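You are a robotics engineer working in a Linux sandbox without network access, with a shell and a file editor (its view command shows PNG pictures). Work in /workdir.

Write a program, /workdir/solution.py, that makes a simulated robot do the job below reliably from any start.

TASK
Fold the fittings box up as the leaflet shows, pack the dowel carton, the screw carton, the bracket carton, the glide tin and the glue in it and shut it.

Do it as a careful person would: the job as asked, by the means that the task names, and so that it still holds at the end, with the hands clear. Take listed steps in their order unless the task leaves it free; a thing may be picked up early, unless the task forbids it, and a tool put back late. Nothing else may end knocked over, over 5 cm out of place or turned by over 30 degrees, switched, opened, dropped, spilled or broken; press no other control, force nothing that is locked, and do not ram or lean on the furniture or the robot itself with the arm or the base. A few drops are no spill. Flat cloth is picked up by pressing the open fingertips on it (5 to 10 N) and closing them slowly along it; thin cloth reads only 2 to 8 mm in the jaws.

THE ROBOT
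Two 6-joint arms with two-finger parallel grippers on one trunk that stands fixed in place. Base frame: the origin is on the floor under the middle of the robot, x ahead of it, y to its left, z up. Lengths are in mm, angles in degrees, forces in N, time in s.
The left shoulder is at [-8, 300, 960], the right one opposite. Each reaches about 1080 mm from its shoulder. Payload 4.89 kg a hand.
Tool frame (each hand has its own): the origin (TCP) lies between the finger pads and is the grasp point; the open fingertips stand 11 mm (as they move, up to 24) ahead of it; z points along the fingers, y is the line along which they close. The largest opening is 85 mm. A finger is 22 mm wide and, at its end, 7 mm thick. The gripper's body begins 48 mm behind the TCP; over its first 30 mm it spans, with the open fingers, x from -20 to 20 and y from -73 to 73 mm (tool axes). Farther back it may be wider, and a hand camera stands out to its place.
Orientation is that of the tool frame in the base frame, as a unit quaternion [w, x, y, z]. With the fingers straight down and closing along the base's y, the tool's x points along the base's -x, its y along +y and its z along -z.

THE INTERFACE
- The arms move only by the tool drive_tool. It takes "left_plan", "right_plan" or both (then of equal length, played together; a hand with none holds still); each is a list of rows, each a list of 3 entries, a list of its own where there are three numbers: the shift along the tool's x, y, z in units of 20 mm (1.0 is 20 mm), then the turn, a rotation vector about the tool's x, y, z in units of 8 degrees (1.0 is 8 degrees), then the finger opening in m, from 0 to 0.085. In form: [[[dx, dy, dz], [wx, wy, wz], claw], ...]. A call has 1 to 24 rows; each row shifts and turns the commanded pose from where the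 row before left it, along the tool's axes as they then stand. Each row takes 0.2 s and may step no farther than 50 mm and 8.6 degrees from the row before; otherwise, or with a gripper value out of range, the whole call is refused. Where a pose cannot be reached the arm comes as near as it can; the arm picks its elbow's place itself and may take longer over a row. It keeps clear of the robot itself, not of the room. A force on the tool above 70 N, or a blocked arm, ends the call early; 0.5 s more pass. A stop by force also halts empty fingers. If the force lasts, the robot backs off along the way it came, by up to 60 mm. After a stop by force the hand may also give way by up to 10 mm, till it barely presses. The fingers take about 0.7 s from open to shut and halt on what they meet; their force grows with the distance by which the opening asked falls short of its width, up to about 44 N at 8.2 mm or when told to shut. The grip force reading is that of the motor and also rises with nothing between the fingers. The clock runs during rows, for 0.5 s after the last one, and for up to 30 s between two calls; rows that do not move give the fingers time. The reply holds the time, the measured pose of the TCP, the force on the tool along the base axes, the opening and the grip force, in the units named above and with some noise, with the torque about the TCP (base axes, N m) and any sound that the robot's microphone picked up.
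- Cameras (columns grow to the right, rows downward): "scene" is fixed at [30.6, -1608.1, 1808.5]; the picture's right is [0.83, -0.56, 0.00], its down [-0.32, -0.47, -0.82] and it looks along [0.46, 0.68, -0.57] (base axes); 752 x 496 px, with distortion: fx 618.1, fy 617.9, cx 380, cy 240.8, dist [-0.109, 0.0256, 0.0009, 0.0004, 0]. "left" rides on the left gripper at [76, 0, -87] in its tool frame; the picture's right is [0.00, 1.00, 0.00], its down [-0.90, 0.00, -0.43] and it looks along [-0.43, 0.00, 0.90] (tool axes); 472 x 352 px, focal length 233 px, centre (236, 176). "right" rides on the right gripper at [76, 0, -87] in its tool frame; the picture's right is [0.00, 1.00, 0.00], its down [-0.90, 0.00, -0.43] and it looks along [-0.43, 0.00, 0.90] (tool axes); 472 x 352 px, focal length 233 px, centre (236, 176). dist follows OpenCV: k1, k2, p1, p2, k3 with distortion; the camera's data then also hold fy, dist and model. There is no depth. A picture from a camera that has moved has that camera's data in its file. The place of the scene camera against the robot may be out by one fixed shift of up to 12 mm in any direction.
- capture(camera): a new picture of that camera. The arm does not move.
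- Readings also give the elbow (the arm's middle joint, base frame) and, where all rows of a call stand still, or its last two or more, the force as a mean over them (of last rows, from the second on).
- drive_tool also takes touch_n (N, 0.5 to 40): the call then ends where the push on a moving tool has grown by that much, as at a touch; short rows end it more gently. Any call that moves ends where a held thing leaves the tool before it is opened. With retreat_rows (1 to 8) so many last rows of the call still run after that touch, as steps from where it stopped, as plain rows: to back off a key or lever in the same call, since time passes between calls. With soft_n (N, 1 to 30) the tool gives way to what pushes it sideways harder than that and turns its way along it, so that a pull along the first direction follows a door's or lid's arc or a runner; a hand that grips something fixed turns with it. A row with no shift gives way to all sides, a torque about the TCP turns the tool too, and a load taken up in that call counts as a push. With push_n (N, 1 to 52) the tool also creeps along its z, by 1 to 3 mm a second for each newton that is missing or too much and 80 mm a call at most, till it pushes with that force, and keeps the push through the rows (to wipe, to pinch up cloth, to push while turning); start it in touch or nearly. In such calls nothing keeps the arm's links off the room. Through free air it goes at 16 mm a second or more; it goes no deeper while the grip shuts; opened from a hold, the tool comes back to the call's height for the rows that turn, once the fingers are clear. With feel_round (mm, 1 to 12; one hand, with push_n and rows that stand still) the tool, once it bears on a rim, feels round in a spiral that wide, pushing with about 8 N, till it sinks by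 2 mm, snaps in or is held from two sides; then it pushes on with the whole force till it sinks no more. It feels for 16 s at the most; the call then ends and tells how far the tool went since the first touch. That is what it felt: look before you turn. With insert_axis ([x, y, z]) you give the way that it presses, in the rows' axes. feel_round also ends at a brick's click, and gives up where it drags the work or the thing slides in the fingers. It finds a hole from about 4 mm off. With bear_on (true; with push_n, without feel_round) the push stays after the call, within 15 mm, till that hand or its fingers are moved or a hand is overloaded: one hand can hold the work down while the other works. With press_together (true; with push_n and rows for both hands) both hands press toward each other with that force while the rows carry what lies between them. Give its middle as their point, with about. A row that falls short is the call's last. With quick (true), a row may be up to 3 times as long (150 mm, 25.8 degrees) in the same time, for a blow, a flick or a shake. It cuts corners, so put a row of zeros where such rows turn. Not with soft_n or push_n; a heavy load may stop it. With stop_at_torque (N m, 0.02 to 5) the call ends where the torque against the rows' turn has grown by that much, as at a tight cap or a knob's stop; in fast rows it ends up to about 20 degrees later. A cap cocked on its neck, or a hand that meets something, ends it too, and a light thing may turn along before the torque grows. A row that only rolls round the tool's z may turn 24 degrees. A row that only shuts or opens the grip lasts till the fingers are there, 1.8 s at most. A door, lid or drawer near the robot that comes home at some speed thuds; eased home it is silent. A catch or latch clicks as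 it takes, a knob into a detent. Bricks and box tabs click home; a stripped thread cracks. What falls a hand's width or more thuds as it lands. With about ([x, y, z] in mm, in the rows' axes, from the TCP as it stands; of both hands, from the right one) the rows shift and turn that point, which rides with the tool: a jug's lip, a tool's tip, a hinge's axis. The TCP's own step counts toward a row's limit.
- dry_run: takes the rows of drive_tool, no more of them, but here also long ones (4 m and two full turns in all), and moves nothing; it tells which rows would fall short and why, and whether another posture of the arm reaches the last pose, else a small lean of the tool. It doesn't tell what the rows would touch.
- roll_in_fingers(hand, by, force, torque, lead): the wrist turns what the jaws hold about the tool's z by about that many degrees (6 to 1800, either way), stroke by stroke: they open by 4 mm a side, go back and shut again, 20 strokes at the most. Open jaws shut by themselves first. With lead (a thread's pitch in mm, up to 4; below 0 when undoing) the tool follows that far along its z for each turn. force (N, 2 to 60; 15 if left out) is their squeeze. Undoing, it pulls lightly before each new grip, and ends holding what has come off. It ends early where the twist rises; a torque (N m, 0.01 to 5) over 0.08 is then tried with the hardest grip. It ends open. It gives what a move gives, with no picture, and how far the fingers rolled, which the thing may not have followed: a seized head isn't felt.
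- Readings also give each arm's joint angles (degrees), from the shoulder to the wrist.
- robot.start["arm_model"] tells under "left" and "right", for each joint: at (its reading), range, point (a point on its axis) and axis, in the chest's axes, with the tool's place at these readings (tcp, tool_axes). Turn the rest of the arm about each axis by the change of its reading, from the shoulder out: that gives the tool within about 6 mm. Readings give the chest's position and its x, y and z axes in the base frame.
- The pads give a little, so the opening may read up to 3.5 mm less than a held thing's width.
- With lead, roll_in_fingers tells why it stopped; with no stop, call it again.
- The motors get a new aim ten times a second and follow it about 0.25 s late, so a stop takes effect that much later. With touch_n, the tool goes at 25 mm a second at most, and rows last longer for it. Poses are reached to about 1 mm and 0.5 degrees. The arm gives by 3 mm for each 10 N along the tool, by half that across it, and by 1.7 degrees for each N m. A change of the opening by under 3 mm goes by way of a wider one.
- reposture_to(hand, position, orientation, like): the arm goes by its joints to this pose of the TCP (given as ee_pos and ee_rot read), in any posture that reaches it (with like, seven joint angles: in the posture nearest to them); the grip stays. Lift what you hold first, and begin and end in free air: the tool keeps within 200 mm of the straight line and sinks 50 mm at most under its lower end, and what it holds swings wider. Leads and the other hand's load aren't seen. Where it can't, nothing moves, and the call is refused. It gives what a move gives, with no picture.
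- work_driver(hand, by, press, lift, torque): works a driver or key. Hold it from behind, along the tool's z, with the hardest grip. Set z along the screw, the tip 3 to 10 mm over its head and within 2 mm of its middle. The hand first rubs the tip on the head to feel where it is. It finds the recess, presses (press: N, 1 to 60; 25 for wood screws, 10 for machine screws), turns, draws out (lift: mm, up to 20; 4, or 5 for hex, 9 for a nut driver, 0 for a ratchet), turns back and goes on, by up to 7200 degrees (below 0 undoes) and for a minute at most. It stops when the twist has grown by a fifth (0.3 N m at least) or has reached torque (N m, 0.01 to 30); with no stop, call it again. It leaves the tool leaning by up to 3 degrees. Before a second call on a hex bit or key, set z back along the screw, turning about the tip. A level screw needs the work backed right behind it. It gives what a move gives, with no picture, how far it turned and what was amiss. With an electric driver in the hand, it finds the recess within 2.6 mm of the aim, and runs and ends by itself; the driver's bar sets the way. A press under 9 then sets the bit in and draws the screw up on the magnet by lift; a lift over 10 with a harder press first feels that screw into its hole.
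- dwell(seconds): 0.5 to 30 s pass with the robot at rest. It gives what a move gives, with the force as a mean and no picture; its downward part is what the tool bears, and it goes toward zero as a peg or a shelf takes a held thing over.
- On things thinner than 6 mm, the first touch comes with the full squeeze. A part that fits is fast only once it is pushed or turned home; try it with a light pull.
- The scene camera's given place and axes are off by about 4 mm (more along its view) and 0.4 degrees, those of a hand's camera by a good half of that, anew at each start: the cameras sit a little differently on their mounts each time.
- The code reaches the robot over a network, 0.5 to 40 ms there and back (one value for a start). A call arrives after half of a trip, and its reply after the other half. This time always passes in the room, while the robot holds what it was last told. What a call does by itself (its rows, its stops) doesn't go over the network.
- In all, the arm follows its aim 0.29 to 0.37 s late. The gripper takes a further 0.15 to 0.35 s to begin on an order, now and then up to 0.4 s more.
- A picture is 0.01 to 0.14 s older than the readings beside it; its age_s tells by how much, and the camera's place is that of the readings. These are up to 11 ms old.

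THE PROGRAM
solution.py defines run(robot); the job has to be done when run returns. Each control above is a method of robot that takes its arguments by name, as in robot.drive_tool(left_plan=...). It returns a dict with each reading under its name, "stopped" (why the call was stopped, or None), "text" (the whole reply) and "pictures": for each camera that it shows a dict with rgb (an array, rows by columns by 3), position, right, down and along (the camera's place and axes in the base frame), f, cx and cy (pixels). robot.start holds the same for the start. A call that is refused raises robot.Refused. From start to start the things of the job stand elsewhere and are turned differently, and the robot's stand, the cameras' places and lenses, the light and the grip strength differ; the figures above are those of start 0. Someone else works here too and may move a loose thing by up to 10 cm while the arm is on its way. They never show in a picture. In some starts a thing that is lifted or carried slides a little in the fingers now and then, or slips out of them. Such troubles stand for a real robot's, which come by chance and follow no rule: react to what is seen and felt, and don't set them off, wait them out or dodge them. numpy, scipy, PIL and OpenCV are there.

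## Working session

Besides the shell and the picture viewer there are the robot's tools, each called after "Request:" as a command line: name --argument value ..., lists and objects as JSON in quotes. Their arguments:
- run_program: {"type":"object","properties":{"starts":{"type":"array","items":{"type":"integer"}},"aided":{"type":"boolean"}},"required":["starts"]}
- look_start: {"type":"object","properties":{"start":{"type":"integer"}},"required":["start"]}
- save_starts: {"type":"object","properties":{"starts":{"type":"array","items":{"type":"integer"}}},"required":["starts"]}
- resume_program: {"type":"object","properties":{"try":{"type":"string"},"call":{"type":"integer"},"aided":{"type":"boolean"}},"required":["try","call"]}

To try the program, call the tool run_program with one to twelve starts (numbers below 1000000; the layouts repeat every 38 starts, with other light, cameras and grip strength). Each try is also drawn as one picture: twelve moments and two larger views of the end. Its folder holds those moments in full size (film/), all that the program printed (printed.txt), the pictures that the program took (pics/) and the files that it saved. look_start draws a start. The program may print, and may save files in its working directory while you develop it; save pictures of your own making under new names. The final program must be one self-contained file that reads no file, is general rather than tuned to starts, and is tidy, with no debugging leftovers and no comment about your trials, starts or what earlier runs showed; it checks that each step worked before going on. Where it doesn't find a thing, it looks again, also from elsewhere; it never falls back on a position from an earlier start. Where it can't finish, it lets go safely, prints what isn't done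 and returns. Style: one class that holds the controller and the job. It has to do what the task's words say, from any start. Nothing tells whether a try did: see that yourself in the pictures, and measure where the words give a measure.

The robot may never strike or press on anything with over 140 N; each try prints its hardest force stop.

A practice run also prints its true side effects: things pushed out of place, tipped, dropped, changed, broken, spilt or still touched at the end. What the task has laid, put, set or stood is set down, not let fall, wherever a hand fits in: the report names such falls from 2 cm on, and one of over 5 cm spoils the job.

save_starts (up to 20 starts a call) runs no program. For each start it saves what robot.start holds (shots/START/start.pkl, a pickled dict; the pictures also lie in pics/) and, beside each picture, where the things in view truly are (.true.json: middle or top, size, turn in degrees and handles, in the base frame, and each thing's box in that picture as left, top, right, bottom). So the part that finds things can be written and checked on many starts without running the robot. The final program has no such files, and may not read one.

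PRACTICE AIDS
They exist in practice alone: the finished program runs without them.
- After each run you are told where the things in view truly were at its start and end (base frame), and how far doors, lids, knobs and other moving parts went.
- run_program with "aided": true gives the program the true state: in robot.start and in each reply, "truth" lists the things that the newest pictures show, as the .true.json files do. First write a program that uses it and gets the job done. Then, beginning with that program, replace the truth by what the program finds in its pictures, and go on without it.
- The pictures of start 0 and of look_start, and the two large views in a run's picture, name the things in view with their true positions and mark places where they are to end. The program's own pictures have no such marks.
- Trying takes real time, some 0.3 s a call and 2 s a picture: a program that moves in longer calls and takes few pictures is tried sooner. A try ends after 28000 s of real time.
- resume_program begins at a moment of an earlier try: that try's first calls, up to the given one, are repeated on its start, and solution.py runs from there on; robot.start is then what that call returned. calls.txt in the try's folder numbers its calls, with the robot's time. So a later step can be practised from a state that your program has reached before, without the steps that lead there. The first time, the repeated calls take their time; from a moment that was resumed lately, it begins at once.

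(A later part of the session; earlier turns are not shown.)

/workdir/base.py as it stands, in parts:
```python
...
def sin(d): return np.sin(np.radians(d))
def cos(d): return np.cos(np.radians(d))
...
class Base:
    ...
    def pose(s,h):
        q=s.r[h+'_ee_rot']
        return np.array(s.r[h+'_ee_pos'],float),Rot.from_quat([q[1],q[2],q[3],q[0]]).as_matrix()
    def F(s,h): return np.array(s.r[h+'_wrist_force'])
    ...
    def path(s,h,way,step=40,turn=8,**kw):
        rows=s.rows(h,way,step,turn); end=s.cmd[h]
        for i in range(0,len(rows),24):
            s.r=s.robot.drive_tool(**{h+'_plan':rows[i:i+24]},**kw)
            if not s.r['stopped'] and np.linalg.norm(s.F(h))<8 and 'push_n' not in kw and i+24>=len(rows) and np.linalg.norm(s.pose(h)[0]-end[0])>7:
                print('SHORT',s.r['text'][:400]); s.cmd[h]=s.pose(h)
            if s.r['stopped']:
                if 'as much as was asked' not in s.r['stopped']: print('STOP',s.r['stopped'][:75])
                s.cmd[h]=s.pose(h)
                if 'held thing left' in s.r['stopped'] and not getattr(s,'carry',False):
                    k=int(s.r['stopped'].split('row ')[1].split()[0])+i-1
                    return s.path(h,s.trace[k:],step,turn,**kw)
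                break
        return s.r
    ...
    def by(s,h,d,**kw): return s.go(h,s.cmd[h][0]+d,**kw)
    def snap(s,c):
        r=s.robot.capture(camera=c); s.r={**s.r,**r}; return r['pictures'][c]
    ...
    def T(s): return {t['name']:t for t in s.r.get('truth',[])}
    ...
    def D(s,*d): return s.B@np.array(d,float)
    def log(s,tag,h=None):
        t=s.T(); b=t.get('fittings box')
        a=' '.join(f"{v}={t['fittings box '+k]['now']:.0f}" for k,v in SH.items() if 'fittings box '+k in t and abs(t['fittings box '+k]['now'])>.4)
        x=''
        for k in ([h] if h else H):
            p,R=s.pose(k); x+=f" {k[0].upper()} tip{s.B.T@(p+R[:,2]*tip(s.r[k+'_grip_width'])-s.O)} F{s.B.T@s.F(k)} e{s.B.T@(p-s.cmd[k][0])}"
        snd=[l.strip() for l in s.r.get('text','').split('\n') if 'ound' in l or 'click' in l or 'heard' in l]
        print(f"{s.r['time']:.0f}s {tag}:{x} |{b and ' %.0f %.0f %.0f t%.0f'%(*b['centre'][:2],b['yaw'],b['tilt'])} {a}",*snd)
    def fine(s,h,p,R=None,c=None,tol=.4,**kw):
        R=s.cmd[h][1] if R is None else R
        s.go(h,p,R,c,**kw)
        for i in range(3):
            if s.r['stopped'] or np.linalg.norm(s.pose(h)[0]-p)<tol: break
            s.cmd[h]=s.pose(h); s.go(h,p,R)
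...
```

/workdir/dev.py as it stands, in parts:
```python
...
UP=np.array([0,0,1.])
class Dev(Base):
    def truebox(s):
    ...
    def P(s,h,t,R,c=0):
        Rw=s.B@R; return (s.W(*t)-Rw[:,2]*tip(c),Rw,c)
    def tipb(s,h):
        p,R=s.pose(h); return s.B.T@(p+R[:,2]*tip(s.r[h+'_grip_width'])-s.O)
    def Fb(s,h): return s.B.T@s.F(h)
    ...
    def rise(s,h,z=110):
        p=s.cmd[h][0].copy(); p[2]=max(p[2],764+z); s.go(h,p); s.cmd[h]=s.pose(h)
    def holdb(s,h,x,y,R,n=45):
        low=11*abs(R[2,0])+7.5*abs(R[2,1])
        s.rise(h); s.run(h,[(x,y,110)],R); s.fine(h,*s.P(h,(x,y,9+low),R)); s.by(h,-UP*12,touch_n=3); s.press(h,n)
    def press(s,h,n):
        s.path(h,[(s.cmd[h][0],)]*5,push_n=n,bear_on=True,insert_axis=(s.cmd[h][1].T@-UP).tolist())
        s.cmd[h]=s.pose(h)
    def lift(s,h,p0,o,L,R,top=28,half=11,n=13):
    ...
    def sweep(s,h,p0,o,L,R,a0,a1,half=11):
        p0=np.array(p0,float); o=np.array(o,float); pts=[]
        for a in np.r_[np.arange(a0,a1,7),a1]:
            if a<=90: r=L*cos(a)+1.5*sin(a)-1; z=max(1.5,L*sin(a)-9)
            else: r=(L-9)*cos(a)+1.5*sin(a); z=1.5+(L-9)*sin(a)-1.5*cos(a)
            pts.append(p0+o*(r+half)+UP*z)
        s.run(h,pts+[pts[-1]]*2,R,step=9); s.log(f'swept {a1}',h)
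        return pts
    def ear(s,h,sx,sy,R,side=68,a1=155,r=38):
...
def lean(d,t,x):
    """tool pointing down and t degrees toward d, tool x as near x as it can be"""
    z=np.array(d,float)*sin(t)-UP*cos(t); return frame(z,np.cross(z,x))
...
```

Request:
resume_program --try "013_start10" --call 76 --aided true

```text
start 10: the program ran to its end; ended at 179 s after 30 calls; force stops 1, the hardest at 70 N; side effects: kit box is still touched; kit box right side is still touched; picture: runs/021_start10/film.png
truly, at the start (base frame, mm): fittings box middle [769.0, -367.0, 741.0], turned 175.0 degrees; dowel carton middle [642.0, -113.0, 753.0], turned 96.0 degrees; fittings box inside top [769.0, -368.0, 743.0], turned 175.0 degrees; screw carton middle [662.0, -17.0, 752.0], turned 71.0 degrees; bracket carton middle [939.0, -176.0, 754.0], turned 30.0 degrees; glide tin middle [781.0, -107.0, 751.0], turned 172.0 degrees; glue middle [837.0, -16.0, 750.0], turned -42.0 degrees; fittings box right side middle [642.0, -356.0, 741.0], turned to 0.0 degrees (shut 90.0, open 0.0); fittings box right back ear middle [632.0, -471.0, 741.0], turned to 0.0 degrees (shut 90.0, open 0.0); fittings box right front ear middle [653.0, -238.0, 741.0], turned to -0.0 degrees (shut 90.0, open 0.0); fittings box right lid wing middle [632.0, -587.0, 741.0], turned to 0.0 degrees (shut 90.0, open 0.0); fittings box back wall middle [758.0, -483.0, 741.0], turned to -0.0 degrees (shut 90.0, open 0.0); fittings box front wall middle [779.0, -250.0, 741.0], turned to -0.0 degrees (shut 90.0, open 0.0); fittings box wall top middle [781.0, -222.0, 741.0], turned to -0.0 degrees (shut 90.0, open 0.0); fittings box inner wall middle [784.0, -194.0, 741.0],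 turned to -0.0 degrees (shut 90.0, open 0.0); fittings box lid middle [749.0, -594.0, 741.0], turned to 0.0 degrees (shut 90.0, open 0.0)
truly, at the end (base frame, mm): fittings box middle [774.0, -155.0, 742.0], turned -179.0 degrees; dowel carton middle [662.0, -1001.0, 753.0], turned 46.0 degrees; fittings box inside top [774.0, -157.0, 743.0], turned -179.0 degrees; screw carton middle [752.0, -960.0, 752.0], turned -38.0 degrees; bracket carton middle [829.0, -899.0, 754.0], turned -32.0 degrees; glide tin middle [663.0, -773.0, 751.0], turned 136.0 degrees; glue middle [752.0, -852.0, 750.0], turned -32.0 degrees; fittings box right side middle [647.0, -157.0, 741.0], turned to 0.1 degrees (shut 90.0, open 0.0); fittings box right back ear middle [649.0, -273.0, 742.0], turned to 0.9 degrees (shut 90.0, open 0.0); fittings box right front ear middle [646.0, -39.0, 742.0], turned to 0.6 degrees (shut 90.0, open 0.0); fittings box back wall middle [776.0, -272.0, 742.0], turned to 0.0 degrees (shut 90.0, open 0.0); fittings box front wall middle [772.0, -38.0, 742.0], turned to 0.0 degrees (shut 90.0, open 0.0); fittings box wall top middle [772.0, -10.0, 742.0], turned to -0.0 degrees (shut 90.0, open 0.0); fittings box inner wall middle [771.0, 18.0, 742.0], turned to -0.0 degrees (shut 90.0, open 0.0); fittings box right lid wing middle [661.0, -388.0, 742.0], turned to 0.2 degrees (shut 90.0, open 0.0); fittings box left side middle [901.0, -153.0, 742.0], turned to 0.3 degrees (shut 90.0, open 0.0)
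truly, parts that move: fittings box right side turns from 90 (shut) to 0 (open) degrees: 0 at the start, 0 to 16 on the way, 0.1 at the end; fittings box right back ear turns from 90 (shut) to 0 (open) degrees: 0 at the start, 0 to 0.9 on the way, 0.9 at the end; fittings box right front ear turns from 90 (shut) to 0 (open) degrees: -0 at the start, -0 to 0.6 on the way, 0.6 at the end; fittings box right lid wing turns from 90 (shut) to 0 (open) degrees: 0 at the start, 0 to 0.2 on the way, 0.2 at the end; fittings box back wall turns from 90 (shut) to 0 (open) degrees: -0 at the start, -0 to 0.1 on the way, 0 at the end; fittings box front wall turns from 90 (shut) to 0 (open) degrees: -0 at the start, -0 to 0.3 on the way, 0 at the end; fittings box wall top turns from 90 (shut) to 0 (open) degrees: -0 at the start, -0 to -0 on the way, -0 at the end; fittings box inner wall turns from 90 (shut) to 0 (open) degrees: -0 at the start, -0 to -0 on the way, -0 at the end
box [ 760.9 -155.2  740. ] 181.3 10
150s touch w69.1 g0.1: R tip[121.1   0.3   1.5] F[-0.4 -0.2  0.5] e[0. 0. 0.] | 761 -155 -179 t0 
152s press w71.6 g7.6: R tip[120.5   0.2   0.8] F[ 3.   0.8 18.3] e[-1.   0.2 -1.5] | 761 -155 -179 t0 
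154s squeeze w63.1 g14.3: R tip[118.7  -0.1   1. ] F[ 6.9  2.5 21. ] e[ 0.3 -0.1 -1.2] | 762 -155 -179 t0 
155s rot 4 w62.5 g14.6: R tip[117.1  -0.5   3.9] F[ 6.6  1.9 19.8] e[-0.5 -0.5 -2.2] | 763 -155 -179 t0 Rs=6
157s rot 12 w63.6 g20.1: R tip[115.6  -0.6   7.8] F[ 7.2  0.6 25.8] e[-0.5 -0.6 -3.9] | 764 -155 -179 t0 Rs=16
STOP stopped in row 2 (right hand): the force on the tool passed its limit at 70
158s rot 20 w61.2 g0.0: R tip[114.8  -1.2  11.5] F[1.2 0.7 2.4] e[0. 0. 0.] | 766 -155 -179 t0 Rs=4
160s rot 28 w59.4 g1.1: R tip[110.7   1.    6.1] F[-2.4  0.6  4.1] e[ -1.1   1.1 -14.3] | 756 -156 -179 t0 Rs=4
160s rot 36 w57.8 g0.1: R tip[109.5   1.    7.4] F[ 7.8  0.2 21.1] e[  1.    0.9 -16.5] | 756 -156 -179 t0 Rs=4
166s back w75.0 g5.0: R tip[124.4   0.1 -14.4] F[ 0.7 -1.9  9.2] e[  1.4   0.1 -19. ] | 754 -156 -179 t0 Rfe=0 Rbe=1
167s rot 0 60 w76.1 g3.7: R tip[121.    0.2 -17.6] F[ 3.1 -0.1  8.3] e[  2.9   0.3 -25.2] | 755 -156 -179 t0 Rfe=0 Rbe=1
168s rot 6 54 w74.9 g1.7: R tip[116.9   0.2 -18.4] F[ 9.3  1.6 21. ] e[  3.    0.1 -30.4] | 759 -156 -179 t0 Rfe=0 Rbe=1
170s rot 14 48 w66.0 g6.9: R tip[110.8  -0.2 -12.8] F[ 6.8  2.1 30.8] e[  1.3  -0.2 -27.1] | 765 -155 -179 t0 Rfe=0 Rbe=1
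172s rot 20 42 w56.2 g10.9: R tip[107.6  -0.5  -7.4] F[ 4.2 -0.9 31.2] e[  1.3  -0.4 -22.4] | 768 -155 -179 t0 Rfe=0 Rbe=1
173s rot 22 36 w43.6 g10.3: R tip[106.8  -0.4  -4.5] F[ 7.2 -1.3 32.5] e[  2.6  -0.4 -18.1] | 768 -155 -179 t0 Rfe=0 Rbe=1
174s rot 16 28 w28.8 g3.9: R tip[103.3  -0.5  -1.1] F[ 1.4 -1.2 25.8] e[  1.9  -0.4 -10.2] | 768 -155 -179 t0 Rfe=0 Rbe=1
STOP stopped in row 3 (right hand): the held thing left the tool; the commanded 
177s rot 8 21 w23.3 g5.0: R tip[98.1 -0.7  0.7] F[ 7.  -0.2 17.2] e[-0.3 -0.7 -5. ] | 772 -155 -179 t0 Rfe=0 Rbe=1
STOP stopped in row 3 (right hand): the held thing left the tool; the commanded 
179s rot 0 15 w15.4 g0.8: R tip[94.8 -0.4  2.5] F[ 2.1  0.3 13.7] e[-0.8 -0.4 -0.5] | 774 -155 -179 t0 Rfe=1 Rbe=1
```

```bash
cd /workdir; cat > solution.py <<'E'
import sys,os
sys.path.insert(0,'/workdir')
from dev import *
def run(robot):
    b=Dev(robot); b.flat=True; W=b.W; D=b.D
    h='right'; b.claw[h]=0; b.claw['left']=0; b.snap(h); b.snap('scene'); b.truebox(); b.flat=False
    V=lean([0,1,0],0,[1,0,0])
    b.run(h,[(-170,60,130)],V)
    b.holdb('left',0,-55,lean([0,1,0],12,[0,-1,0]),45); b.log('hold')
    for sx in (-1,1):
        b.run(h,[(sx*170,60,100),(sx*170,-20,40)],V); b.snap(h); b.snap('left'); b.truebox()
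        L=b.lift(h,(101.5*sx,-20,0),(sx,0,0),50,V); b.log('down',h)
        b.run(h,[(sx*168,30,2)],V)
        pts=b.sweep(h,(101.5*sx,30,0),(sx,0,0),50,V,12,135)
        b.by(h,D(-3*sx,0,-9),touch_n=6); b.by(h,-UP*1); b.log('stop',h)
        b.r=robot.dwell(seconds=8); b.log('dwelt',h)
        b.run(h,pts[::-1][2:12:2]+[(sx*150,60,100)],V,step=15); b.log('off',h); b.snap(h)
    b.truebox()
    for sx in (1,-1):
        b.ear(h,sx,1,V,side=84,a1=145); b.snap(h)
    b.run(h,[(-100,200,150)],V)
    h='left'; b.rise(h,130)
    V=lean([-.8,.6,0],14,[1,0,0])
    b.run(h,[(-60,-200,130)],V)
    b.holdb('right',0,55,lean([0,-1,0],20,[0,1,0]),25); b.snap('right'); b.snap('left'); b.truebox(); b.log('hold')
    b.ear(h,-1,-1,V,side=80,a1=145); b.snap(h)
    V=lean([-.8,.6,0],0,[1,0,0])
    b.ear(h,1,-1,V,side=80,a1=145); b.snap(h)
    def G(l): return lean([0,1,0],l,[1,0,0])
    def U(y,z,l,w): return b.P(h,(0,y+w/2*cos(l),z+w/2*sin(l)),G(l),w)
    b.path(h,[U(-203,75,7,60)]); b.snap(h); b.press('right',45); b.truebox()
    b.fine(h,*U(-203,5,7,60)); b.by(h,-UP*9,touch_n=2); b.by(h,UP*.2); b.log('table',h)
    b.by(h,D(0,12,0),touch_n=5); t=b.tipb(h)-[0,30*cos(7),30*sin(7)]; b.log(f'edge {t}',h)
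    b.by(h,D(0,4,0)); b.log('pressed',h); L=-145-t[1]-4
    b.path(h,[U(-145-L*cos(a),t[2]+L*sin(a),7,60) for a in range(0,57,4)],step=5); b.log('lifted',h)
    b.path(h,[U(-203,28,7,60),U(-203,3,7,60)],step=10); b.log('down',h)
    b.path(h,[U(-145-51*cos(a)-1.5*sin(a),max(3,51*sin(a)-14),7,60) for a in range(16,66,6)],step=6); b.log('swept',h)
    def Q(a,w=0):
        f=65+a*.36; return b.P(h,(0,-91.5-50*cos(a)-38*cos(f),1.5+50*sin(a)+38*sin(f)),G(90-f),w)
    b.path(h,[U(-163,35,15,40),U(-162,35,25,20)]+[Q(0)]*4); b.log('grip',h); print(b.r['left_grip_width'])
    b.path(h,[Q(a) for a in range(0,92,7)]); b.log('up',h)
    b.path(h,[Q(91,30)]*3+[b.P(h,(0,-125,90),G(0),30),b.P(h,(0,-125,115),G(0),30)]); b.snap(h); b.log('off',h)
E
```

```text
(no output)
```

Request:
resume_program --try "013_start10" --call 76 --aided true

```text
start 10: the program ran to its end; ended at 299 s after 97 calls; force stops 1, the hardest at 70 N; side effects: kit box is still touched; kit box inner is still touched; picture: runs/022_start10/film.png
truly, at the start (base frame, mm): fittings box middle [769.0, -367.0, 741.0], turned 175.0 degrees; dowel carton middle [642.0, -113.0, 753.0], turned 96.0 degrees; fittings box inside top [769.0, -368.0, 743.0], turned 175.0 degrees; screw carton middle [662.0, -17.0, 752.0], turned 71.0 degrees; bracket carton middle [939.0, -176.0, 754.0], turned 30.0 degrees; glide tin middle [781.0, -107.0, 751.0], turned 172.0 degrees; glue middle [837.0, -16.0, 750.0], turned -42.0 degrees; fittings box right side middle [642.0, -356.0, 741.0], turned to 0.0 degrees (shut 90.0, open 0.0); fittings box right back ear middle [632.0, -471.0, 741.0], turned to 0.0 degrees (shut 90.0, open 0.0); fittings box right front ear middle [653.0, -238.0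, 741.0], turned to -0.0 degrees (shut 90.0, open 0.0); fittings box right lid wing middle [632.0, -587.0, 741.0], turned to 0.0 degrees (shut 90.0, open 0.0); fittings box back wall middle [758.0, -483.0, 741.0], turned to -0.0 degrees (shut 90.0, open 0.0); fittings box front wall middle [779.0, -250.0, 741.0], turned to -0.0 degrees (shut 90.0, open 0.0); fittings box wall top middle [781.0, -222.0, 741.0], turned to -0.0 degrees (shut 90.0, open 0.0); fittings box inner wall middle [784.0, -194.0, 741.0], turned to -0.0 degrees (shut 90.0, open 0.0); fittings box lid middle [749.0, -594.0, 741.0], turned to 0.0 degrees (shut 90.0, open 0.0)
truly, at the end (base frame, mm): fittings box middle [767.0, -157.0, 741.0], turned -179.0 degrees; dowel carton middle [662.0, -1001.0, 753.0], turned 46.0 degrees; fittings box inside top [767.0, -159.0, 743.0], turned -179.0 degrees; screw carton middle [752.0, -960.0, 752.0], turned -38.0 degrees; bracket carton middle [829.0, -899.0, 754.0], turned -32.0 degrees; glide tin middle [663.0, -773.0, 751.0], turned 136.0 degrees; glue middle [752.0, -852.0, 750.0], turned -32.0 degrees; fittings box inner wall middle [765.0, -54.0, 820.0], turned to 5.4 degrees (shut 90.0, open 0.0); fittings box back wall middle [769.0, -274.0, 742.0], turned to 0.2 degrees (shut 90.0, open 0.0); fittings box wall top middle [765.0, -50.0, 792.0], turned to 22.6 degrees (shut 90.0, open 0.0); fittings box front wall middle [765.0, -58.0, 765.0], turned to 71.1 degrees (shut 90.0, open 0.0); fittings box left back ear middle [852.0, -252.0, 773.0], turned to 73.5 degrees (shut 90.0, open 0.0); fittings box left front ear middle [846.0, -64.0, 774.0], turned to 82.8 degrees (shut 90.0, open 0.0); fittings box left side middle [876.0, -155.0, 766.0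], turned to 72.8 degrees (shut 90.0, open 0.0); fittings box right back ear middle [643.0, -276.0, 745.0], turned to 1.3 degrees (shut 90.0, open 0.0); fittings box right side middle [640.0, -160.0, 744.0], turned to 5.9 degrees (shut 90.0, open 0.0)
truly, parts that move: fittings box right side turns from 90 (shut) to 0 (open) degrees: 0 at the start, 0 to 22.9 on the way, 5.9 at the end; fittings box right back ear turns from 90 (shut) to 0 (open) degrees: 0 at the start, 0 to 1.6 on the way, 1.3 at the end; fittings box right front ear turns from 90 (shut) to 0 (open) degrees: -0 at the start, -0.1 to -0 on the way, -0.1 at the end; fittings box right lid wing turns from 90 (shut) to 0 (open) degrees: 0 at the start, 0 to 0.1 on the way, 0 at the end; fittings box back wall turns from 90 (shut) to 0 (open) degrees: -0 at the start, -0 to 2.1 on the way, 0.2 at the end; fittings box front wall turns from 90 (shut) to 0 (open) degrees: -0 at the start, -0 to 87.2 on the way, 71.1 at the end; fittings box wall top turns from 90 (shut) to 0 (open) degrees: -0 at the start, -0 to 41.3 on the way, 22.6 at the end; fittings box inner wall turns from 90 (shut) to 0 (open) degrees: -0 at the start, -1.2 to 16.6 on the way, 5.4 at the end
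  75.7] F[-0.1  0.4 -0.5] e[-0.2 -0.6  0.7] | 764 -156 -179 t0 Rs=6 Ls=74 Lfe=-1 Lbe=74
SHORT time: 242.1
left_ee_pos: [759.8, -96.2, 866.7]
left_ee_rot: [0.073, 0.697, 0.71, -0.073]
left_wrist_force: [-0.2, -1.1, -0.9]
left_torque: [-0.01, 0.01, 0.01]
left_grip_width: 0.0
left_grasp_force: 28.3
left_joint angles: [24.5, 55.9, 0.0, 49.4, 110.4, 79.3, -63.9]
left_elbow: [375.0, 269.9, 1198.1]
right_ee_pos: [869.6, -353.2, 914.0]
right_ee_rot: [0.0, -0.01, 1.0, 0.0]
right_wrist_force: [0.2, 
box [ 764.2 -156.1  740. ] 181.21 13
256s hold: L tip[ -59.7 -202.3  132.7] F[0.3 0.6 0.2] e[ 0.4 -2.6  2.7] R tip[-0.2 55.1  5.7] F[ 7.4 -1.  26.6] e[0. 0. 0.] | 764 -156 -179 t0 Rs=6 Ls=74 Lfe=-1 Lbe=74
263s ear -1 -1: L tip[-74.5 -66.9  26.3] F[-0.8 -0.1  0.8] e[-1.5 -1.6  2.5] | 765 -156 -179 t0 Rs=6 Ls=77 Lfe=141 Lbe=74
266s off: L tip[ -72.5 -110.    76.7] F[0.2 0.4 0.1] e[ 0.1 -1.4  1.7] | 765 -156 -179 t0 Rs=6 Ls=74 Lfe=75 Lbe=74
272s ear 1 -1: L tip[ 71.6 -67.9  24.9] F[-0.3  0.5  0.3] e[-0.7 -2.3  1.1] | 765 -156 -179 t0 Rs=6 Ls=74 Lfe=75 Lbe=74
275s off: L tip[  73.7 -110.2   75.8] F[-0.2 -0.4  0.1] e[ 1.5 -1.8  0.8] | 765 -156 -179 t0 Rs=6 Ls=74 Lfe=75 Lbe=74
box [ 765.  -156.2  740. ] 181.22 13
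281s table: L tip[   0.6 -174.1    4.2] F[-0.3  0.   0.5] e[ 0.7 -0.4 -0.1] | 765 -156 -179 t0 Rs=6 Ls=74 Lfe=75 Lbe=74
283s edge [   0.8 -195.6    0.8]: L tip[   0.8 -165.9    4.4] F[ 0.9 -1.4  1.6] e[0. 0. 0.] | 765 -156 -179 t0 Rs=6 Ls=74 Lfe=75 Lbe=74
283s pressed: L tip[   0.5 -165.2    4.7] F[  0.1 -10.6  -0.2] e[-0.3 -3.2  0.1] | 765 -156 -179 t0 Rs=6 Ls=74 Lfe=75 Lbe=74 fw=0
287s lifted: L tip[  -0.8 -143.8   46.1] F[ 0.5 -8.   4.8] e[-0.9 -2.4  2.7] | 766 -157 -179 t0 Rs=6 Ls=74 Lfe=75 Lbe=74 fw=1 wt=36 iw=17
289s down: L tip[  -0.1 -173.5    7. ] F[-0.3 -0.7  0. ] e[-0.1 -0.4  0.4] | 766 -157 -179 t0 Rs=6 Ls=74 Lfe=75 Lbe=74 wt=13 iw=3
292s swept: L tip[  -0.7 -140.9   37.7] F[ 0.4 -5.8  2.6] e[-0.7 -1.8  1.9] | 767 -157 -179 t0 Rs=6 Ls=74 Lfe=75 Lbe=74 fw=0 wt=41 iw=15
294s grip: L tip[  -0.5 -154.8   36.3] F[-2.6  2.9 -0.9] e[-0.5  2.3  0.2] | 767 -157 -179 t0 Rs=6 Ls=74 Lfe=75 Lbe=74 fw=10 wt=39 iw=14
2.7
297s up: L tip[ -0.3 -87.1  87. ] F[ 1.2 -3.4 -6. ] e[-0.3 -1.5 -2. ] | 767 -157 -179 t2 Rs=6 Ls=73 Lfe=89 Rbe=2 Lbe=74 fw=87 wt=10 iw=-1 bw=2
STOP stopped in row 1 (right hand): the force on the tool passed its limit at 70
298s off: L tip[ -0.8 -87.2  86.5] F[-0.9 -1.4 -0.5] e[0. 0. 0.] | 767 -157 -179 t0 Rs=6 Ls=73 Lfe=83 Rbe=1 Lbe=74 fw=71 wt=23 iw=5
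```

```bash
cd /workdir; cut -c1-200 runs/022_start10/printed.txt | head -32; tail -1 runs/022_start10/calls.txt
```

```text
box [ 760.9 -155.2  740. ] 181.3 13
155s hold: L tip[  0.3 -54.5   4.1] F[12.4 -4.8 43.7] e[0. 0. 0.] R tip[-168.8   61.3  130.9] F[ 0.2 -0.8  0.9] e[1.3 1.2 0.9] | 761 -155 -179 t0 
box [ 761.1 -155.3  740. ] 181.25 13
164s edge: R tip[-162.4  -19.9   -0.4] F[-0.4  0.7  1. ] e[0. 0. 0.] | 761 -155 -179 t0 
165s pressed 4.1: R tip[-162.4  -19.8   -0.3] F[-12.2  -1.2  -0.2] e[-3.8  0.1  0.1] | 761 -155 -179 t0 
168s lifted: R tip[-157.5  -19.6   22.3] F[-14.9  -2.6   1.7] e[-4.1  0.5  1.2] | 761 -156 -179 t0 Ls=27
169s down: R tip[-167.9  -19.6    1. ] F[ 0.1  0.5 -0.3] e[ 0.5  0.3 -1. ] | 761 -156 -179 t0 Ls=8
175s swept 135: R tip[-85.1  30.5  32.3] F[-3.8 -0.1  2.3] e[-0.3  0.4  0.7] | 762 -156 -179 t0 Ls=134
177s stop: R tip[-84.7  30.6  31.9] F[-1.2 -0.8  3. ] e[0.  0.  0.9] | 762 -156 -179 t0 Ls=134 Lfe=-1 Lbe=-1
185s dwelt: R tip[-84.8  30.9  31.8] F[-2.5 -0.2  2.6] e[-0.1  0.3  0.8] | 762 -156 -179 t0 Ls=135 Lfe=-1 Lbe=-1
188s off: R tip[-148.8   58.8   98.8] F[0.  0.4 0.6] e[ 1.1 -1.3 -1.2] | 762 -156 -179 t0 Ls=78 Lfe=-1 Lbe=-1
box [ 761.9 -156.   740. ] 181.09 13
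197s edge: R tip[161.7 -19.3   0.2] F[-0.3  0.9 -0.1] e[0. 0. 0.] | 763 -156 -179 t0 Ls=78 Lfe=-1 Lbe=-1
199s pressed 4.9: R tip[161.  -19.5   0.6] F[10.7  1.2  2.5] e[ 4.  -0.3  0.4] | 763 -156 -179 t0 Ls=78 Lfe=-1 Lbe=-1
202s lifted: R tip[156.3 -19.8  20.3] F[12.7  1.7 -0.1] e[ 4.4  0.2 -0.7] | 764 -156 -179 t0 Rs=23 Ls=78 Lfe=-1 Lbe=-1
203s down: R tip[168.9 -21.    2.4] F[ 0.3  0.5 -0.3] e[ 1.3 -1.   0.4] | 764 -156 -179 t0 Rs=5 Ls=78 Lfe=-1 Lbe=-1
209s swept 135: R tip[84.3 28.8 31.7] F[ 0.6 -0.1 -0.1] e[-0.2 -1.2  0.1] | 764 -156 -179 t0 Rs=6 Ls=78 Lfe=-1 Lbe=-1
211s stop: R tip[81.8 28.9 22.5] F[-0.3 -0.4  0.3] e[ 0.3 -1.1  0.9] | 764 -156 -179 t0 Rs=6 Ls=78 Lfe=-1 Lbe=-1
219s dwelt: R tip[81.8 28.9 22.5] F[-0.8 -0.4  0.4] e[ 0.3 -1.1  0.9] | 764 -156 -179 t0 Rs=6 Ls=78 Lfe=-1 Lbe=-1
222s off: R tip[149.9  59.5 100.9] F[0.3 0.1 0. ] e[-0.  -0.5  0.9] | 764 -156 -179 t0 Rs=6 Ls=78 Lfe=-1 Lbe=-1
box [ 763.9 -156.2  740. ] 181.13 13
228s ear 1 1: R tip[70.6 64.9 22.6] F[0.1 0.3 0.2] e[ 0.2 -0.7  0.3] | 764 -156 -179 t0 Rs=6 Ls=78 Lfe=-1 Lbe=-1
230s off: R tip[ 69.9 108.   76.4] F[ 0.8  0.1 -0.3] e[-0.4 -0.5  1.4] | 764 -156 -179 t0 Rs=6 Ls=78 Lfe=-1 Lbe=-1
237s ear -1 1: R tip[-70.5  64.   23.5] F[ 0.2  0.8 -0.4] e[-0.  -1.6  1.2] | 764 -156 -179 t0 Rs=6 Ls=77 Lfe=-1 Lbe=142
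239s off: R tip[-70.5 107.9  75.7] F[-0.1  0.4 -0.5] e[-0.2 -0.6  0.7] | 764 -156 -179 t0 Rs=6 Ls=74 Lfe=-1 Lbe=74
SHORT time: 242.1
left_ee_pos: [759.8, -96.2, 866.7]
left_ee_rot: [0.073, 0.697, 0.71, -0.073]
left_wrist_force: [-0.2, -1.1, -0.9]
left_torque: [-0.01, 0.01, 0.01]
left_grip_width: 0.0
left_grasp_force: 28.3
173 298.5 s capture
```

```bash
cd /workdir; python - <<'E'
s=open('dev.py').read()
s=s.replace("""        s.cmd[h]=s.pose(h)
    def lift""","""        f=s.F(h)*[1,1,0]
        if np.linalg.norm(f)>4:
            s.path(h,[(s.cmd[h][0]+f/3.2,)]*4,push_n=n,bear_on=True,insert_axis=(s.cmd[h][1].T@-UP).tolist()); print('null',f,s.F(h))
    def edge(s,h,o,n=13):
        s.by(h,s.B@-o*14,touch_n=4); t=s.tipb(h); more=0
        for k in range(4):
            f=s.Fb(h)@o
            if f>n-3: break
            d=min(3.5,(n-f)/3.6); more+=d; s.by(h,s.B@-o*d)
        s.log(f'pressed {more:.1f}',h)
        return t,more
    def raise_(s,h,p0,o,L,R,a1,half=11,shift=(0,0,0)):
        p0=np.array(p0,float); o=np.array(o,float)
        s.fine(h,*s.P(h,p0+o*(L+half+5)+UP*5,R)); s.by(h,-UP*9,touch_n=2); s.by(h,UP*.2)
        t,more=s.edge(h,o); L1=(t-p0)@o-half; z=t[2]
        s.run(h,[p0+o*(half+(L1-more)*cos(a))+UP*(z+(L1-more)*sin(a)) for a in np.arange(4,33,4)],R,step=6); s.log('lifted',h)
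        p0=p0+shift
        s.run(h,[p0-shift+o*(L1+half+5)+UP*14,p0+o*(L1+half+5)+UP*(z+2)],R,step=15)
        t,more=s.edge(h,o,9); p0=p0+o*((t-p0)@o-half-L*cos(7)); pts=[]
        for a in np.r_[np.arange(14,a1,8),a1]:
            if a<=90: r=L*cos(a)+1.5*sin(a)-more*max(0,1-a/90); zz=max(t[2],min(t[2]+L*(sin(a)-sin(7)),z+L*sin(a)-5-4*a/90))
            else: r=(L-9)*cos(a)+1.5*sin(a); zz=z+1.5+(L-9)*sin(a)-1.5*cos(a)
            pts.append(p0+o*(r+half)+UP*zz)
        s.run(h,pts+[pts[-1]]*2,R,step=9); s.log(f'swept {a1} {p0}',h)
        return pts
    def lift""")
open('dev.py','w').write(s)
s=open('base.py').read()
s=s.replace("s.r['text'][:400]","[l for l in s.r['text'].split('\\n') if not l.startswith(('left_','right_','time','chest'))]")
open('base.py','w').write(s)
s=open('solution.py').read()
a=s.index("        L=b.lift"); e=s.index("        b.r=robot.dwell")
s=s[:a]+"        pts=b.raise_(h,(101.5*sx,-20,0),(sx,0,0),50,V,142,shift=np.array([0,45,0]))\n"+s[e:]
s=s.replace("b.holdb('right',0,55,lean([0,-1,0],20,[0,1,0]),25)","b.holdb('right',0,35,lean([0,-1,0],22,[0,1,0]),25)")
s=s.replace("1.5+50*sin(a)+38*sin(f)","1.5+47.5*sin(a)+38*sin(f)")
s+='''    for sx in (-1,1):
        V=lean([-.8,.6,0],14*(sx<0),[1,0,0])
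        b.run(h,[(sx*130,-70,110),(sx*130,-70,32),(sx*114,-70,32)]+[(sx*114,-70,32)]*8+[(sx*130,-70,32),(sx*130,-70,110)],V); b.snap(h); b.log('side',h)
    b.path(h,[U(-195,100,30,42),U(-195,36,40,42)]); b.snap(h)
    for w in [[(-140,36,40,42)],[(-120,36,40,42)],[(-105,36,40,42)],[(-94,36,40,42)],[(-94,36,30,42)],[(-94,36,20,42)],[(-94,36,10,42)],[(-94,34,0,40)],[(-94,24,0,36)],[(-94,18,0,28)],[(-94,18,0,20)],[(-94,18,0,14)],[(-92,18,0,6)]]:
        b.path(h,[U(*q) for q in w]+[U(*w[-1])]*2,step=8); b.log(str(w[-1])+str(b.r['left_grip_width']),h)
        if b.F(h)[2]>40: break
    b.snap(h)
    b.path(h,[U(-102,w[-1][1],0,44)]*3+[U(-102,100,0,44)]); b.snap(h); b.log('off',h)
'''
open('solution.py','w').write(s)
E
```

```text
(no output)
```

Request:
resume_program --try "013_start10" --call 76 --aided true

```text
start 10: the program ran to its end; ended at 336 s after 123 calls; force stops 0; side effects: kit box is still touched; kit box inner is still touched; picture: runs/023_start10/film.png
truly, at the start (base frame, mm): fittings box middle [769.0, -367.0, 741.0], turned 175.0 degrees; dowel carton middle [642.0, -113.0, 753.0], turned 96.0 degrees; fittings box inside top [769.0, -368.0, 743.0], turned 175.0 degrees; screw carton middle [662.0, -17.0, 752.0], turned 71.0 degrees; bracket carton middle [939.0, -176.0, 754.0], turned 30.0 degrees; glide tin middle [781.0, -107.0, 751.0], turned 172.0 degrees; glue middle [837.0, -16.0, 750.0], turned -42.0 degrees; fittings box right side middle [642.0, -356.0, 741.0], turned to 0.0 degrees (shut 90.0, open 0.0); fittings box right back ear middle [632.0, -471.0, 741.0], turned to 0.0 degrees (shut 90.0, open 0.0); fittings box right front ear middle [653.0, -238.0, 741.0], turned to -0.0 degrees (shut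 90.0, open 0.0); fittings box right lid wing middle [632.0, -587.0, 741.0], turned to 0.0 degrees (shut 90.0, open 0.0); fittings box back wall middle [758.0, -483.0, 741.0], turned to -0.0 degrees (shut 90.0, open 0.0); fittings box front wall middle [779.0, -250.0, 741.0], turned to -0.0 degrees (shut 90.0, open 0.0); fittings box wall top middle [781.0, -222.0, 741.0], turned to -0.0 degrees (shut 90.0, open 0.0); fittings box inner wall middle [784.0, -194.0, 741.0], turned to -0.0 degrees (shut 90.0, open 0.0); fittings box lid middle [749.0, -594.0, 741.0], turned to 0.0 degrees (shut 90.0, open 0.0)
truly, at the end (base frame, mm): fittings box middle [762.0, -156.0, 741.0], turned -178.0 degrees; dowel carton middle [662.0, -1001.0, 753.0], turned 46.0 degrees; fittings box inside top [762.0, -157.0, 743.0], turned -178.0 degrees; screw carton middle [752.0, -960.0, 752.0], turned -38.0 degrees; bracket carton middle [829.0, -899.0, 754.0], turned -32.0 degrees; glide tin middle [663.0, -773.0, 751.0], turned 136.0 degrees; glue middle [752.0, -852.0, 750.0], turned -32.0 degrees; fittings box inner wall middle [759.0, -48.0, 816.0], turned to 15.2 degrees (shut 90.0, open 0.0); fittings box back wall middle [765.0, -272.0, 741.0], turned to 0.3 degrees (shut 90.0, open 0.0); fittings box wall top middle [759.0, -41.0, 789.0], turned to 29.7 degrees (shut 90.0, open 0.0); fittings box right back ear middle [686.0, -254.0, 770.0], turned to 73.4 degrees (shut 90.0, open 0.0); fittings box left back ear middle [844.0, -250.0, 770.0], turned to 73.1 degrees (shut 90.0, open 0.0); fittings box front wall middle [759.0, -52.0, 764.0], turned to 62.3 degrees (shut 90.0, open 0.0); fittings box right side middle [657.0, -158.0, 766.0], turned to 81.0 degrees (shut 90.0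, open 0.0); fittings box left side middle [868.0, -153.0, 766.0], turned to 80.9 degrees (shut 90.0, open 0.0); fittings box right front ear middle [683.0, -66.0, 771.0], turned to 83.4 degrees (shut 90.0, open 0.0)
truly, parts that move: fittings box right side turns from 90 (shut) to 0 (open) degrees: 0 at the start, 0 to 138.3 on the way, 81 at the end; fittings box right back ear turns from 90 (shut) to 0 (open) degrees: 0 at the start, -7.6 to 141.9 on the way, 73.4 at the end; fittings box right front ear turns from 90 (shut) to 0 (open) degrees: -0 at the start, -7.6 to 143.1 on the way, 83.4 at the end; fittings box right lid wing turns from 90 (shut) to 0 (open) degrees: 0 at the start, 0 to 0 on the way, 0 at the end; fittings box back wall turns from 90 (shut) to 0 (open) degrees: -0 at the start, -0 to 1.6 on the way, 0.3 at the end; fittings box front wall turns from 90 (shut) to 0 (open) degrees: -0 at the start, -0.1 to 94.1 on the way, 62.3 at the end; fittings box wall top turns from 90 (shut) to 0 (open) degrees: -0 at the start, -0 to 54 on the way, 29.7 at the end; fittings box inner wall turns from 90 (shut) to 0 (open) degrees: -0 at the start, -1.9 to 35.4 on the way, 15.2 at the end
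e=73 fw=41 wt=19 iw=3
316s (-140, 36, 40, 42)42.4: L tip[   0.7 -124.1   49.4] F[ 0.4 -2.1  1.8] e[ 0.6 -0.2 -0.2] | 762 -155 -178 t0 Rs=77 Ls=77 Rfe=85 Lfe=85 Rbe=73 Lbe=73 fw=74 wt=21 iw=4
317s (-120, 36, 40, 42)42.4: L tip[   0.4 -102.6   50.2] F[ 0.3 -2.   0.8] e[0.2 1.3 0.6] | 762 -155 -178 t0 Rs=77 Ls=77 Rfe=95 Lfe=95 Rbe=73 Lbe=73 fw=92 wt=22 iw=4
318s (-105, 36, 40, 42)43.9: L tip[ -0.6 -88.2  52.2] F[ 2.4 -3.4  3.5] e[-0.8  0.8  2.4] | 762 -155 -178 t0 Rs=77 Ls=77 Rfe=108 Lfe=106 Rbe=73 Lbe=73 fw=94 wt=30 iw=5
320s (-94, 36, 40, 42)45.0: L tip[ -0.6 -77.5  52.2] F[-0.1 -2.3  3.6] e[-0.7  0.6  2.3] | 762 -155 -178 t0 Rs=77 Ls=76 Rfe=108 Lfe=106 Rbe=73 Lbe=73 fw=94 wt=31 iw=6
321s (-94, 36, 30, 42)45.6: L tip[ -0.6 -75.7  50.1] F[ 1.4 -2.4  5.9] e[-0.6  0.3  3.1] | 762 -155 -178 t0 Rs=77 Ls=76 Rfe=108 Lfe=106 Rbe=73 Lbe=73 fw=94 wt=37 iw=9
323s (-94, 36, 20, 42)46.9: L tip[ -0.5 -73.7  46.4] F[-1.2 -1.2  5. ] e[-0.6  0.6  2.4] | 762 -155 -178 t0 Rs=77 Ls=76 Rfe=104 Lfe=103 Rbe=73 Lbe=73 fw=93 wt=38 iw=10
325s (-94, 36, 10, 42)45.3: L tip[ -0.3 -73.7  42.5] F[ 0.2 -4.2  4.7] e[-0.3 -0.2  2.4] | 762 -155 -178 t0 Rs=77 Ls=76 Rfe=110 Lfe=108 Rbe=73 Lbe=73 fw=94 wt=40 iw=11
327s (-94, 34, 0, 40)44.0: L tip[ -0.4 -74.5  39.8] F[-0.7 -5.2  9.6] e[-0.4 -0.5  5.2] | 762 -155 -178 t0 Rs=77 Ls=77 Rfe=109 Lfe=108 Rbe=73 Lbe=73 fw=94 wt=46 iw=16
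328s (-94, 24, 0, 36)44.5: L tip[ -0.9 -74.3  37.9] F[ 3.1 -1.8 23.7] e[-0.8  1.9 12.8] | 762 -156 -178 t0 Rs=77 Ls=77 Rfe=109 Lfe=109 Rbe=73 Lbe=73 fw=94 wt=47 iw=17
329s (-94, 18, 0, 28)46.8: L tip[ -0.9 -77.3  31.3] F[ 4.1 -0.6 20.3] e[-0.8  2.7 11.1] | 762 -156 -178 t0 Rs=79 Ls=79 Rfe=103 Lfe=103 Rbe=73 Lbe=73 fw=88 wt=54 iw=24
330s (-94, 18, 0, 20)46.8: L tip[ -0.8 -81.   30.5] F[ 2.   0.1 18.8] e[-0.7  3.   9.9] | 762 -156 -178 t0 Rs=79 Ls=79 Rfe=98 Lfe=98 Rbe=73 Lbe=73 fw=84 wt=54 iw=28
332s (-94, 18, 0, 14)46.8: L tip[ -0.6 -84.1  30.1] F[ 2.9  0.2 17.1] e[-0.5  2.8  9.3] | 762 -156 -178 t0 Rs=79 Ls=79 Rfe=93 Lfe=94 Rbe=73 Lbe=73 fw=80 wt=54 iw=32
333s (-92, 18, 0, 6)46.8: L tip[ -0.7 -86.4  29.5] F[ 1.1 -1.  15.5] e[-0.6  2.6  8.8] | 762 -156 -178 t0 Rs=80 Ls=80 Rfe=90 Lfe=90 Rbe=73 Lbe=73 fw=78 wt=54 iw=35
STOP stopped in row 3 (left hand): the held thing left the tool; the commanded p
STOP stopped in row 2 (left hand): the held thing left the tool; the commanded p
336s off: L tip[  0.5 -80.1  96.9] F[-1.2 -0.5 -0.1] e[ 0.4 -0.3 -3.3] | 762 -156 -178 t0 Rs=81 Ls=81 Rfe=83 Lfe=83 Rbe=73 Lbe=73 fw=62 wt=30 iw=15
```

```bash
cd /workdir; cut -c1-200 runs/023_start10/printed.txt | head -42; tail -1 runs/023_start10/calls.txt
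```

```text
box [ 760.9 -155.2  740. ] 181.3 13
null [-12.5   4.5   0. ] [-4.4  2.6 44.7]
156s hold: L tip[  0.4 -54.5   4.2] F[ 4.3 -2.7 44.7] e[-3.6  1.5 -0.6] R tip[-168.8   61.2  130.7] F[ 0.1 -0.4 -0.4] e[1.3 1.1 0.7] | 761 -155 -179 t0 
box [ 761.  -155.2  740. ] 181.25 13
165s pressed 3.5: R tip[-162.3  -19.9    0.5] F[-10.7  -2.7   0.1] e[-3.1  0.2  0.5] | 761 -155 -179 t0 Ls=1
168s lifted: R tip[-155.4  -19.8   25.3] F[-11.   -1.5   0.7] e[-3.2  0.3  0.7] | 761 -155 -179 t0 Ls=31
172s pressed 3.2: R tip[-160.4   25.6    2.7] F[-8.1 -1.1  0.8] e[-2.1  0.4  1.9] | 761 -155 -179 t0 Ls=14
176s swept 142 [-100.7   25.     0. ]: R tip[-82.4  25.6  30.8] F[-5.6  1.1  1.8] e[-2.   0.5  2.9] | 761 -155 -179 t0 Ls=137 Lfe=-4 Lbe=-4
185s dwelt: R tip[-82.1  25.7  30.6] F[-5.5  0.8  2.2] e[-1.7  0.6  2.7] | 761 -155 -179 t0 Ls=137 Lfe=-5 Lbe=-5
188s off: R tip[-149.    60.7  100. ] F[ 0.8  0.1 -0.4] e[ 1.   0.7 -0. ] | 761 -155 -179 t0 Ls=81 Lfe=-1 Lbe=-1
box [ 760.6 -155.3  740. ] 181.13 13
197s pressed 3.5: R tip[162.2 -18.9  -0.1] F[11.6 -0.4  0.3] e[3.2 0.  0.1] | 761 -155 -179 t0 Ls=81 Lfe=-1 Lbe=-1
199s lifted: R tip[156.1 -19.1  23.9] F[12.6  1.8  1.5] e[ 4.   0.8 -0.4] | 761 -155 -179 t0 Rs=28 Ls=81 Lfe=-1 Lbe=-1
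204s pressed 3.7: R tip[160.3  25.8   1.7] F[ 6.7 -0.   0.3] e[ 2.7  0.4 -0.5] | 762 -155 -179 t0 Rs=8 Ls=81 Lfe=-1 Lbe=-1
208s swept 142 [100.5  25.    0. ]: R tip[82.1 24.4 28.8] F[ 5.4 -1.4  4.9] e[ 1.9 -0.4  1.1] | 762 -155 -179 t0 Rs=138 Ls=81 Rfe=-6 Lfe=-1 Rbe=-6 Lbe=-1
217s dwelt: R tip[81.8 24.5 28.6] F[ 5.7 -1.5  4.2] e[ 1.6 -0.3  0.9] | 762 -155 -178 t0 Rs=138 Ls=81 Rfe=-8 Lfe=-1 Rbe=-8 Lbe=-1
219s off: R tip[149.9  59.5  99.2] F[ 1.3  0.2 -0.6] e[-0.1 -0.3 -0.8] | 762 -155 -178 t0 Rs=82 Ls=81 Rfe=-1 Lfe=-1 Rbe=-1 Lbe=-1
box [ 762.2 -155.2  740. ] 181.58 13
225s ear 1 1: R tip[70.6 66.1 21.9] F[-1.1  0.5  0. ] e[ 0.2  0.7 -0.4] | 762 -155 -178 t0 Rs=80 Ls=81 Rfe=-1 Lfe=-1 Rbe=142 Lbe=-1
228s off: R tip[ 70.3 109.8  74.4] F[ 1.1 -0.4  0.2] e[ 0.   1.5 -0.6] | 762 -155 -178 t0 Rs=77 Ls=81 Rfe=-1 Lfe=-1 Rbe=74 Lbe=-1
234s ear -1 1: R tip[-70.6  66.3  22. ] F[ 0.2  0.8 -0.4] e[-0.1  0.9 -0.3] | 762 -155 -178 t0 Rs=77 Ls=80 Rfe=-1 Lfe=-1 Rbe=74 Lbe=142
237s off: R tip[-70.9 108.9  75.4] F[-0.6 -0.5 -0.2] e[-0.5  0.5  0.4] | 762 -155 -178 t0 Rs=77 Ls=76 Rfe=-1 Lfe=-1 Rbe=74 Lbe=73
SHORT ["left joints allow a turn about the tool's z of: [110.0, -230.0]"]
null [-8.  -0.2  0. ] [-1.4  0.6 23.3]
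box [ 762.2 -155.   740. ] 181.51 13
255s hold: L tip[ -60.6 -200.1  131. ] F[-0.1  0.3 -0.4] e[-1.  -0.2  1. ] R tip[-0.6 35.8  6.3] F[ 1.4 -0.6 23.3] e[-2.5  0.2 -0.6] | 762 -155 -178 t0 Rs=77 Ls=76 Rfe=-1 Lfe=-1 Rbe=74 Lbe=73
262s ear -1 -1: L tip[-74.  -65.5  24.5] F[ 0.4 -0.2  1.5] e[-1.2 -0.   0.7] | 762 -155 -178 t0 Rs=77 Ls=77 Rfe=-1 Lfe=143 Rbe=74 Lbe=73
265s off: L tip[ -74.3 -109.5   76.1] F[ 0.4 -0.  -0.2] e[-1.9 -0.8  1.1] | 762 -155 -178 t0 Rs=77 Ls=75 Rfe=-1 Lfe=76 Rbe=74 Lbe=73
271s ear 1 -1: L tip[ 70.6 -64.7  24.2] F[-0.3 -0.1 -0.4] e[-1.9  0.9  0.4] | 762 -155 -178 t0 Rs=80 Ls=75 Rfe=143 Lfe=76 Rbe=74 Lbe=73
274s off: L tip[  71.1 -107.6   74.5] F[ 0.1  1.1 -0.3] e[-1.4  0.8 -0.5] | 762 -155 -178 t0 Rs=76 Ls=75 Rfe=74 Lfe=76 Rbe=74 Lbe=73
null [-8.2  0.   0. ] [ 0.5  2.1 46.2]
box [ 762.3 -155.   740. ] 181.65 13
283s table: L tip[  -0.7 -172.4    4. ] F[0.3 0.4 1.3] e[-0.  -0.1 -0.1] | 762 -155 -178 t0 Rs=76 Ls=75 Rfe=74 Lfe=76 Rbe=74 Lbe=73
284s edge [  -0.8 -195.8    0.5]: L tip[  -0.8 -166.1    4.1] F[ 1.  -0.8  1.4] e[0. 0. 0.] | 762 -155 -178 t0 Rs=76 Ls=75 Rfe=74 Lfe=76 Rbe=74 Lbe=73
285s pressed: L tip[  -0.9 -165.2    3.9] F[ 1.6 -9.3 -0.3] e[-0.1 -3.  -0.5] | 762 -155 -178 t0 Rs=76 Ls=75 Rfe=74 Lfe=76 Rbe=74 Lbe=73
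289s lifted: L tip[  -0.8 -143.7   46.4] F[-2.  -8.7  5.6] e[-0.7 -2.   3.1] | 762 -155 -178 t0 Rs=76 Ls=75 Rfe=74 Lfe=76 Rbe=74 Lbe=73 wt=38 iw=16
291s down: L tip[  -0.3 -171.2    6.5] F[-0.  -0.2 -0.2] e[-0.3  2.  -0.1] | 762 -155 -178 t0 Rs=76 Ls=75 Rfe=74 Lfe=76 Rbe=74 Lbe=73 fw=0 wt=14 iw=2
293s swept: L tip[  -0.4 -140.3   37.1] F[-0.1 -7.   1.8] e[-0.4 -1.2  1.3] | 762 -155 -178 t0 Rs=76 Ls=75 Rfe=74 Lfe=76 Rbe=74 Lbe=73 fw=1 wt=42 iw=15
295s grip: L tip[   0.6 -154.9   36.1] F[-0.3  4.4  0.3] e[0.5 2.4 0.1] | 762 -155 -178 t0 Rs=76 Ls=75 Rfe=74 Lfe=76 Rbe=74 Lbe=73 fw=11 wt=39 iw=14
2.7
299s up: L tip[  0.9 -86.6  84.8] F[  2.   -4.3 -10. ] e[ 0.7 -1.  -1.7] | 762 -155 -178 t1 Rs=75 Ls=74 Rfe=89 Lfe=89 Rbe=74 Lbe=73 fw=89 wt=10 iw=-2 bw=2
302s off: L tip[   0.1 -124.4  114.4] F[-0.1 -0.3 -0.2] e[ 0.1  0.6 -0.6] | 762 -155 -178 t0 Rs=75 Ls=74 Rfe=74 Lfe=76 Rbe=74 Lbe=73 fw=44 wt=19 iw=4
199 335.9 s capture
```

```bash
cd /workdir; tail -28 runs/023_start10/calls.txt | tr '\n' ';'; sed -n 43,46p runs/023_start10/printed.txt | cut -c1-200
cat > solution.py <<'E'
import sys,os
sys.path.insert(0,'/workdir')
from dev import *
def run(robot):
    b=Dev(robot); W=b.W; D=b.D; b.claw={'left':0,'right':0}
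    b.snap('right'); b.snap('left'); b.snap('scene'); b.truebox(); h='left'
    def G(l): return lean([0,1,0],l,[1,0,0])
    def U(y,z,l,w): return b.P(h,(0,y+w/2*cos(l),z+w/2*sin(l)),G(l),w)
    b.path(h,[U(-195,100,30,0),U(-195,62,30,0)]); b.snap(h)
    for w in [[(-140,64,30,0)],[(-100,66,20,0)],[(-80,70,10,0)],[(-58,72,0,0)],[(-58,59,0,0)],[(-68,59,0,10),(-78,59,0,20),(-88,59,0,30),(-100,59,0,42)],[(-98,48,0,42)],[(-94,40,0,40)],[(-94,30,0,38)],[(-94,22,0,34)],[(-94,18,0,28)],[(-94,18,0,20)],[(-94,18,0,14)],[(-92,18,0,6)]]:
        b.path(h,[U(*q) for q in w]+[U(*w[-1])]*2,step=8); b.log(str(w[-1])+str(b.r['left_grip_width']),h)
        if b.F(h)[2]>55: break
    b.snap(h)
    b.path(h,[U(-102,w[-1][1],0,44)]*3+[U(-102,100,0,44)]); b.snap(h); b.log('off',h)
E
```

```text
172 295.4 s drive_tool;173 298.9 s drive_tool;174 301.9 s drive_tool;175 301.9 s capture;176 306.1 s drive_tool;177 306.1 s capture;178 310.9 s drive_tool;179 310.9 s capture;180 313.1 s drive_tool;181 313.1 s capture;182 315.5 s drive_tool;183 317.1 s drive_tool;184 318.5 s drive_tool;185 319.9 s drive_tool;186 321.3 s drive_tool;187 322.7 s drive_tool;188 324.7 s drive_tool;189 326.7 s drive_tool;190 328.1 s drive_tool;191 329.3 s drive_tool;192 330.5 s drive_tool;193 331.7 s drive_tool;194 332.9 s drive_tool;195 332.9 s capture;196 334.0 s drive_tool;197 334.7 s drive_tool;198 335.9 s drive_tool;199 335.9 s capture;306s side: L tip[-130.3  -68.7  109.8] F[ 1.3 -0.3 -1. ] e[-0.3  1.3 -0.2] | 762 -155 -178 t0 Rs=75 Ls=81 Rfe=74 Lfe=77 Rbe=73 Lbe=73 fw=42 wt=19 iw=4
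311s side: L tip[129.8 -69.4 108.9] F[ 0.1 -0.  -0.6] e[-0.3  0.5 -1.1] | 762 -155 -178 t0 Rs=82 Ls=81 Rfe=77 Lfe=77 Rbe=73 Lbe=73 fw=41 wt=19 iw=3
316s (-140, 36, 40, 42)42.4: L tip[   0.7 -124.1   49.4] F[ 0.4 -2.1  1.8] e[ 0.6 -0.2 -0.2] | 762 -155 -178 t0 Rs=77 Ls=77 Rfe=85 Lfe=85 Rbe=73 Lbe=73 fw=74 wt=21 iw=4
317s (-120, 36, 40, 42)42.4: L tip[   0.4 -102.6   50.2] F[ 0.3 -2.   0.8] e[0.2 1.3 0.6] | 762 -155 -178 t0 Rs=77 Ls=77 Rfe=95 Lfe=95 Rbe=73 Lbe=73 fw=92 wt=22 iw=4
```

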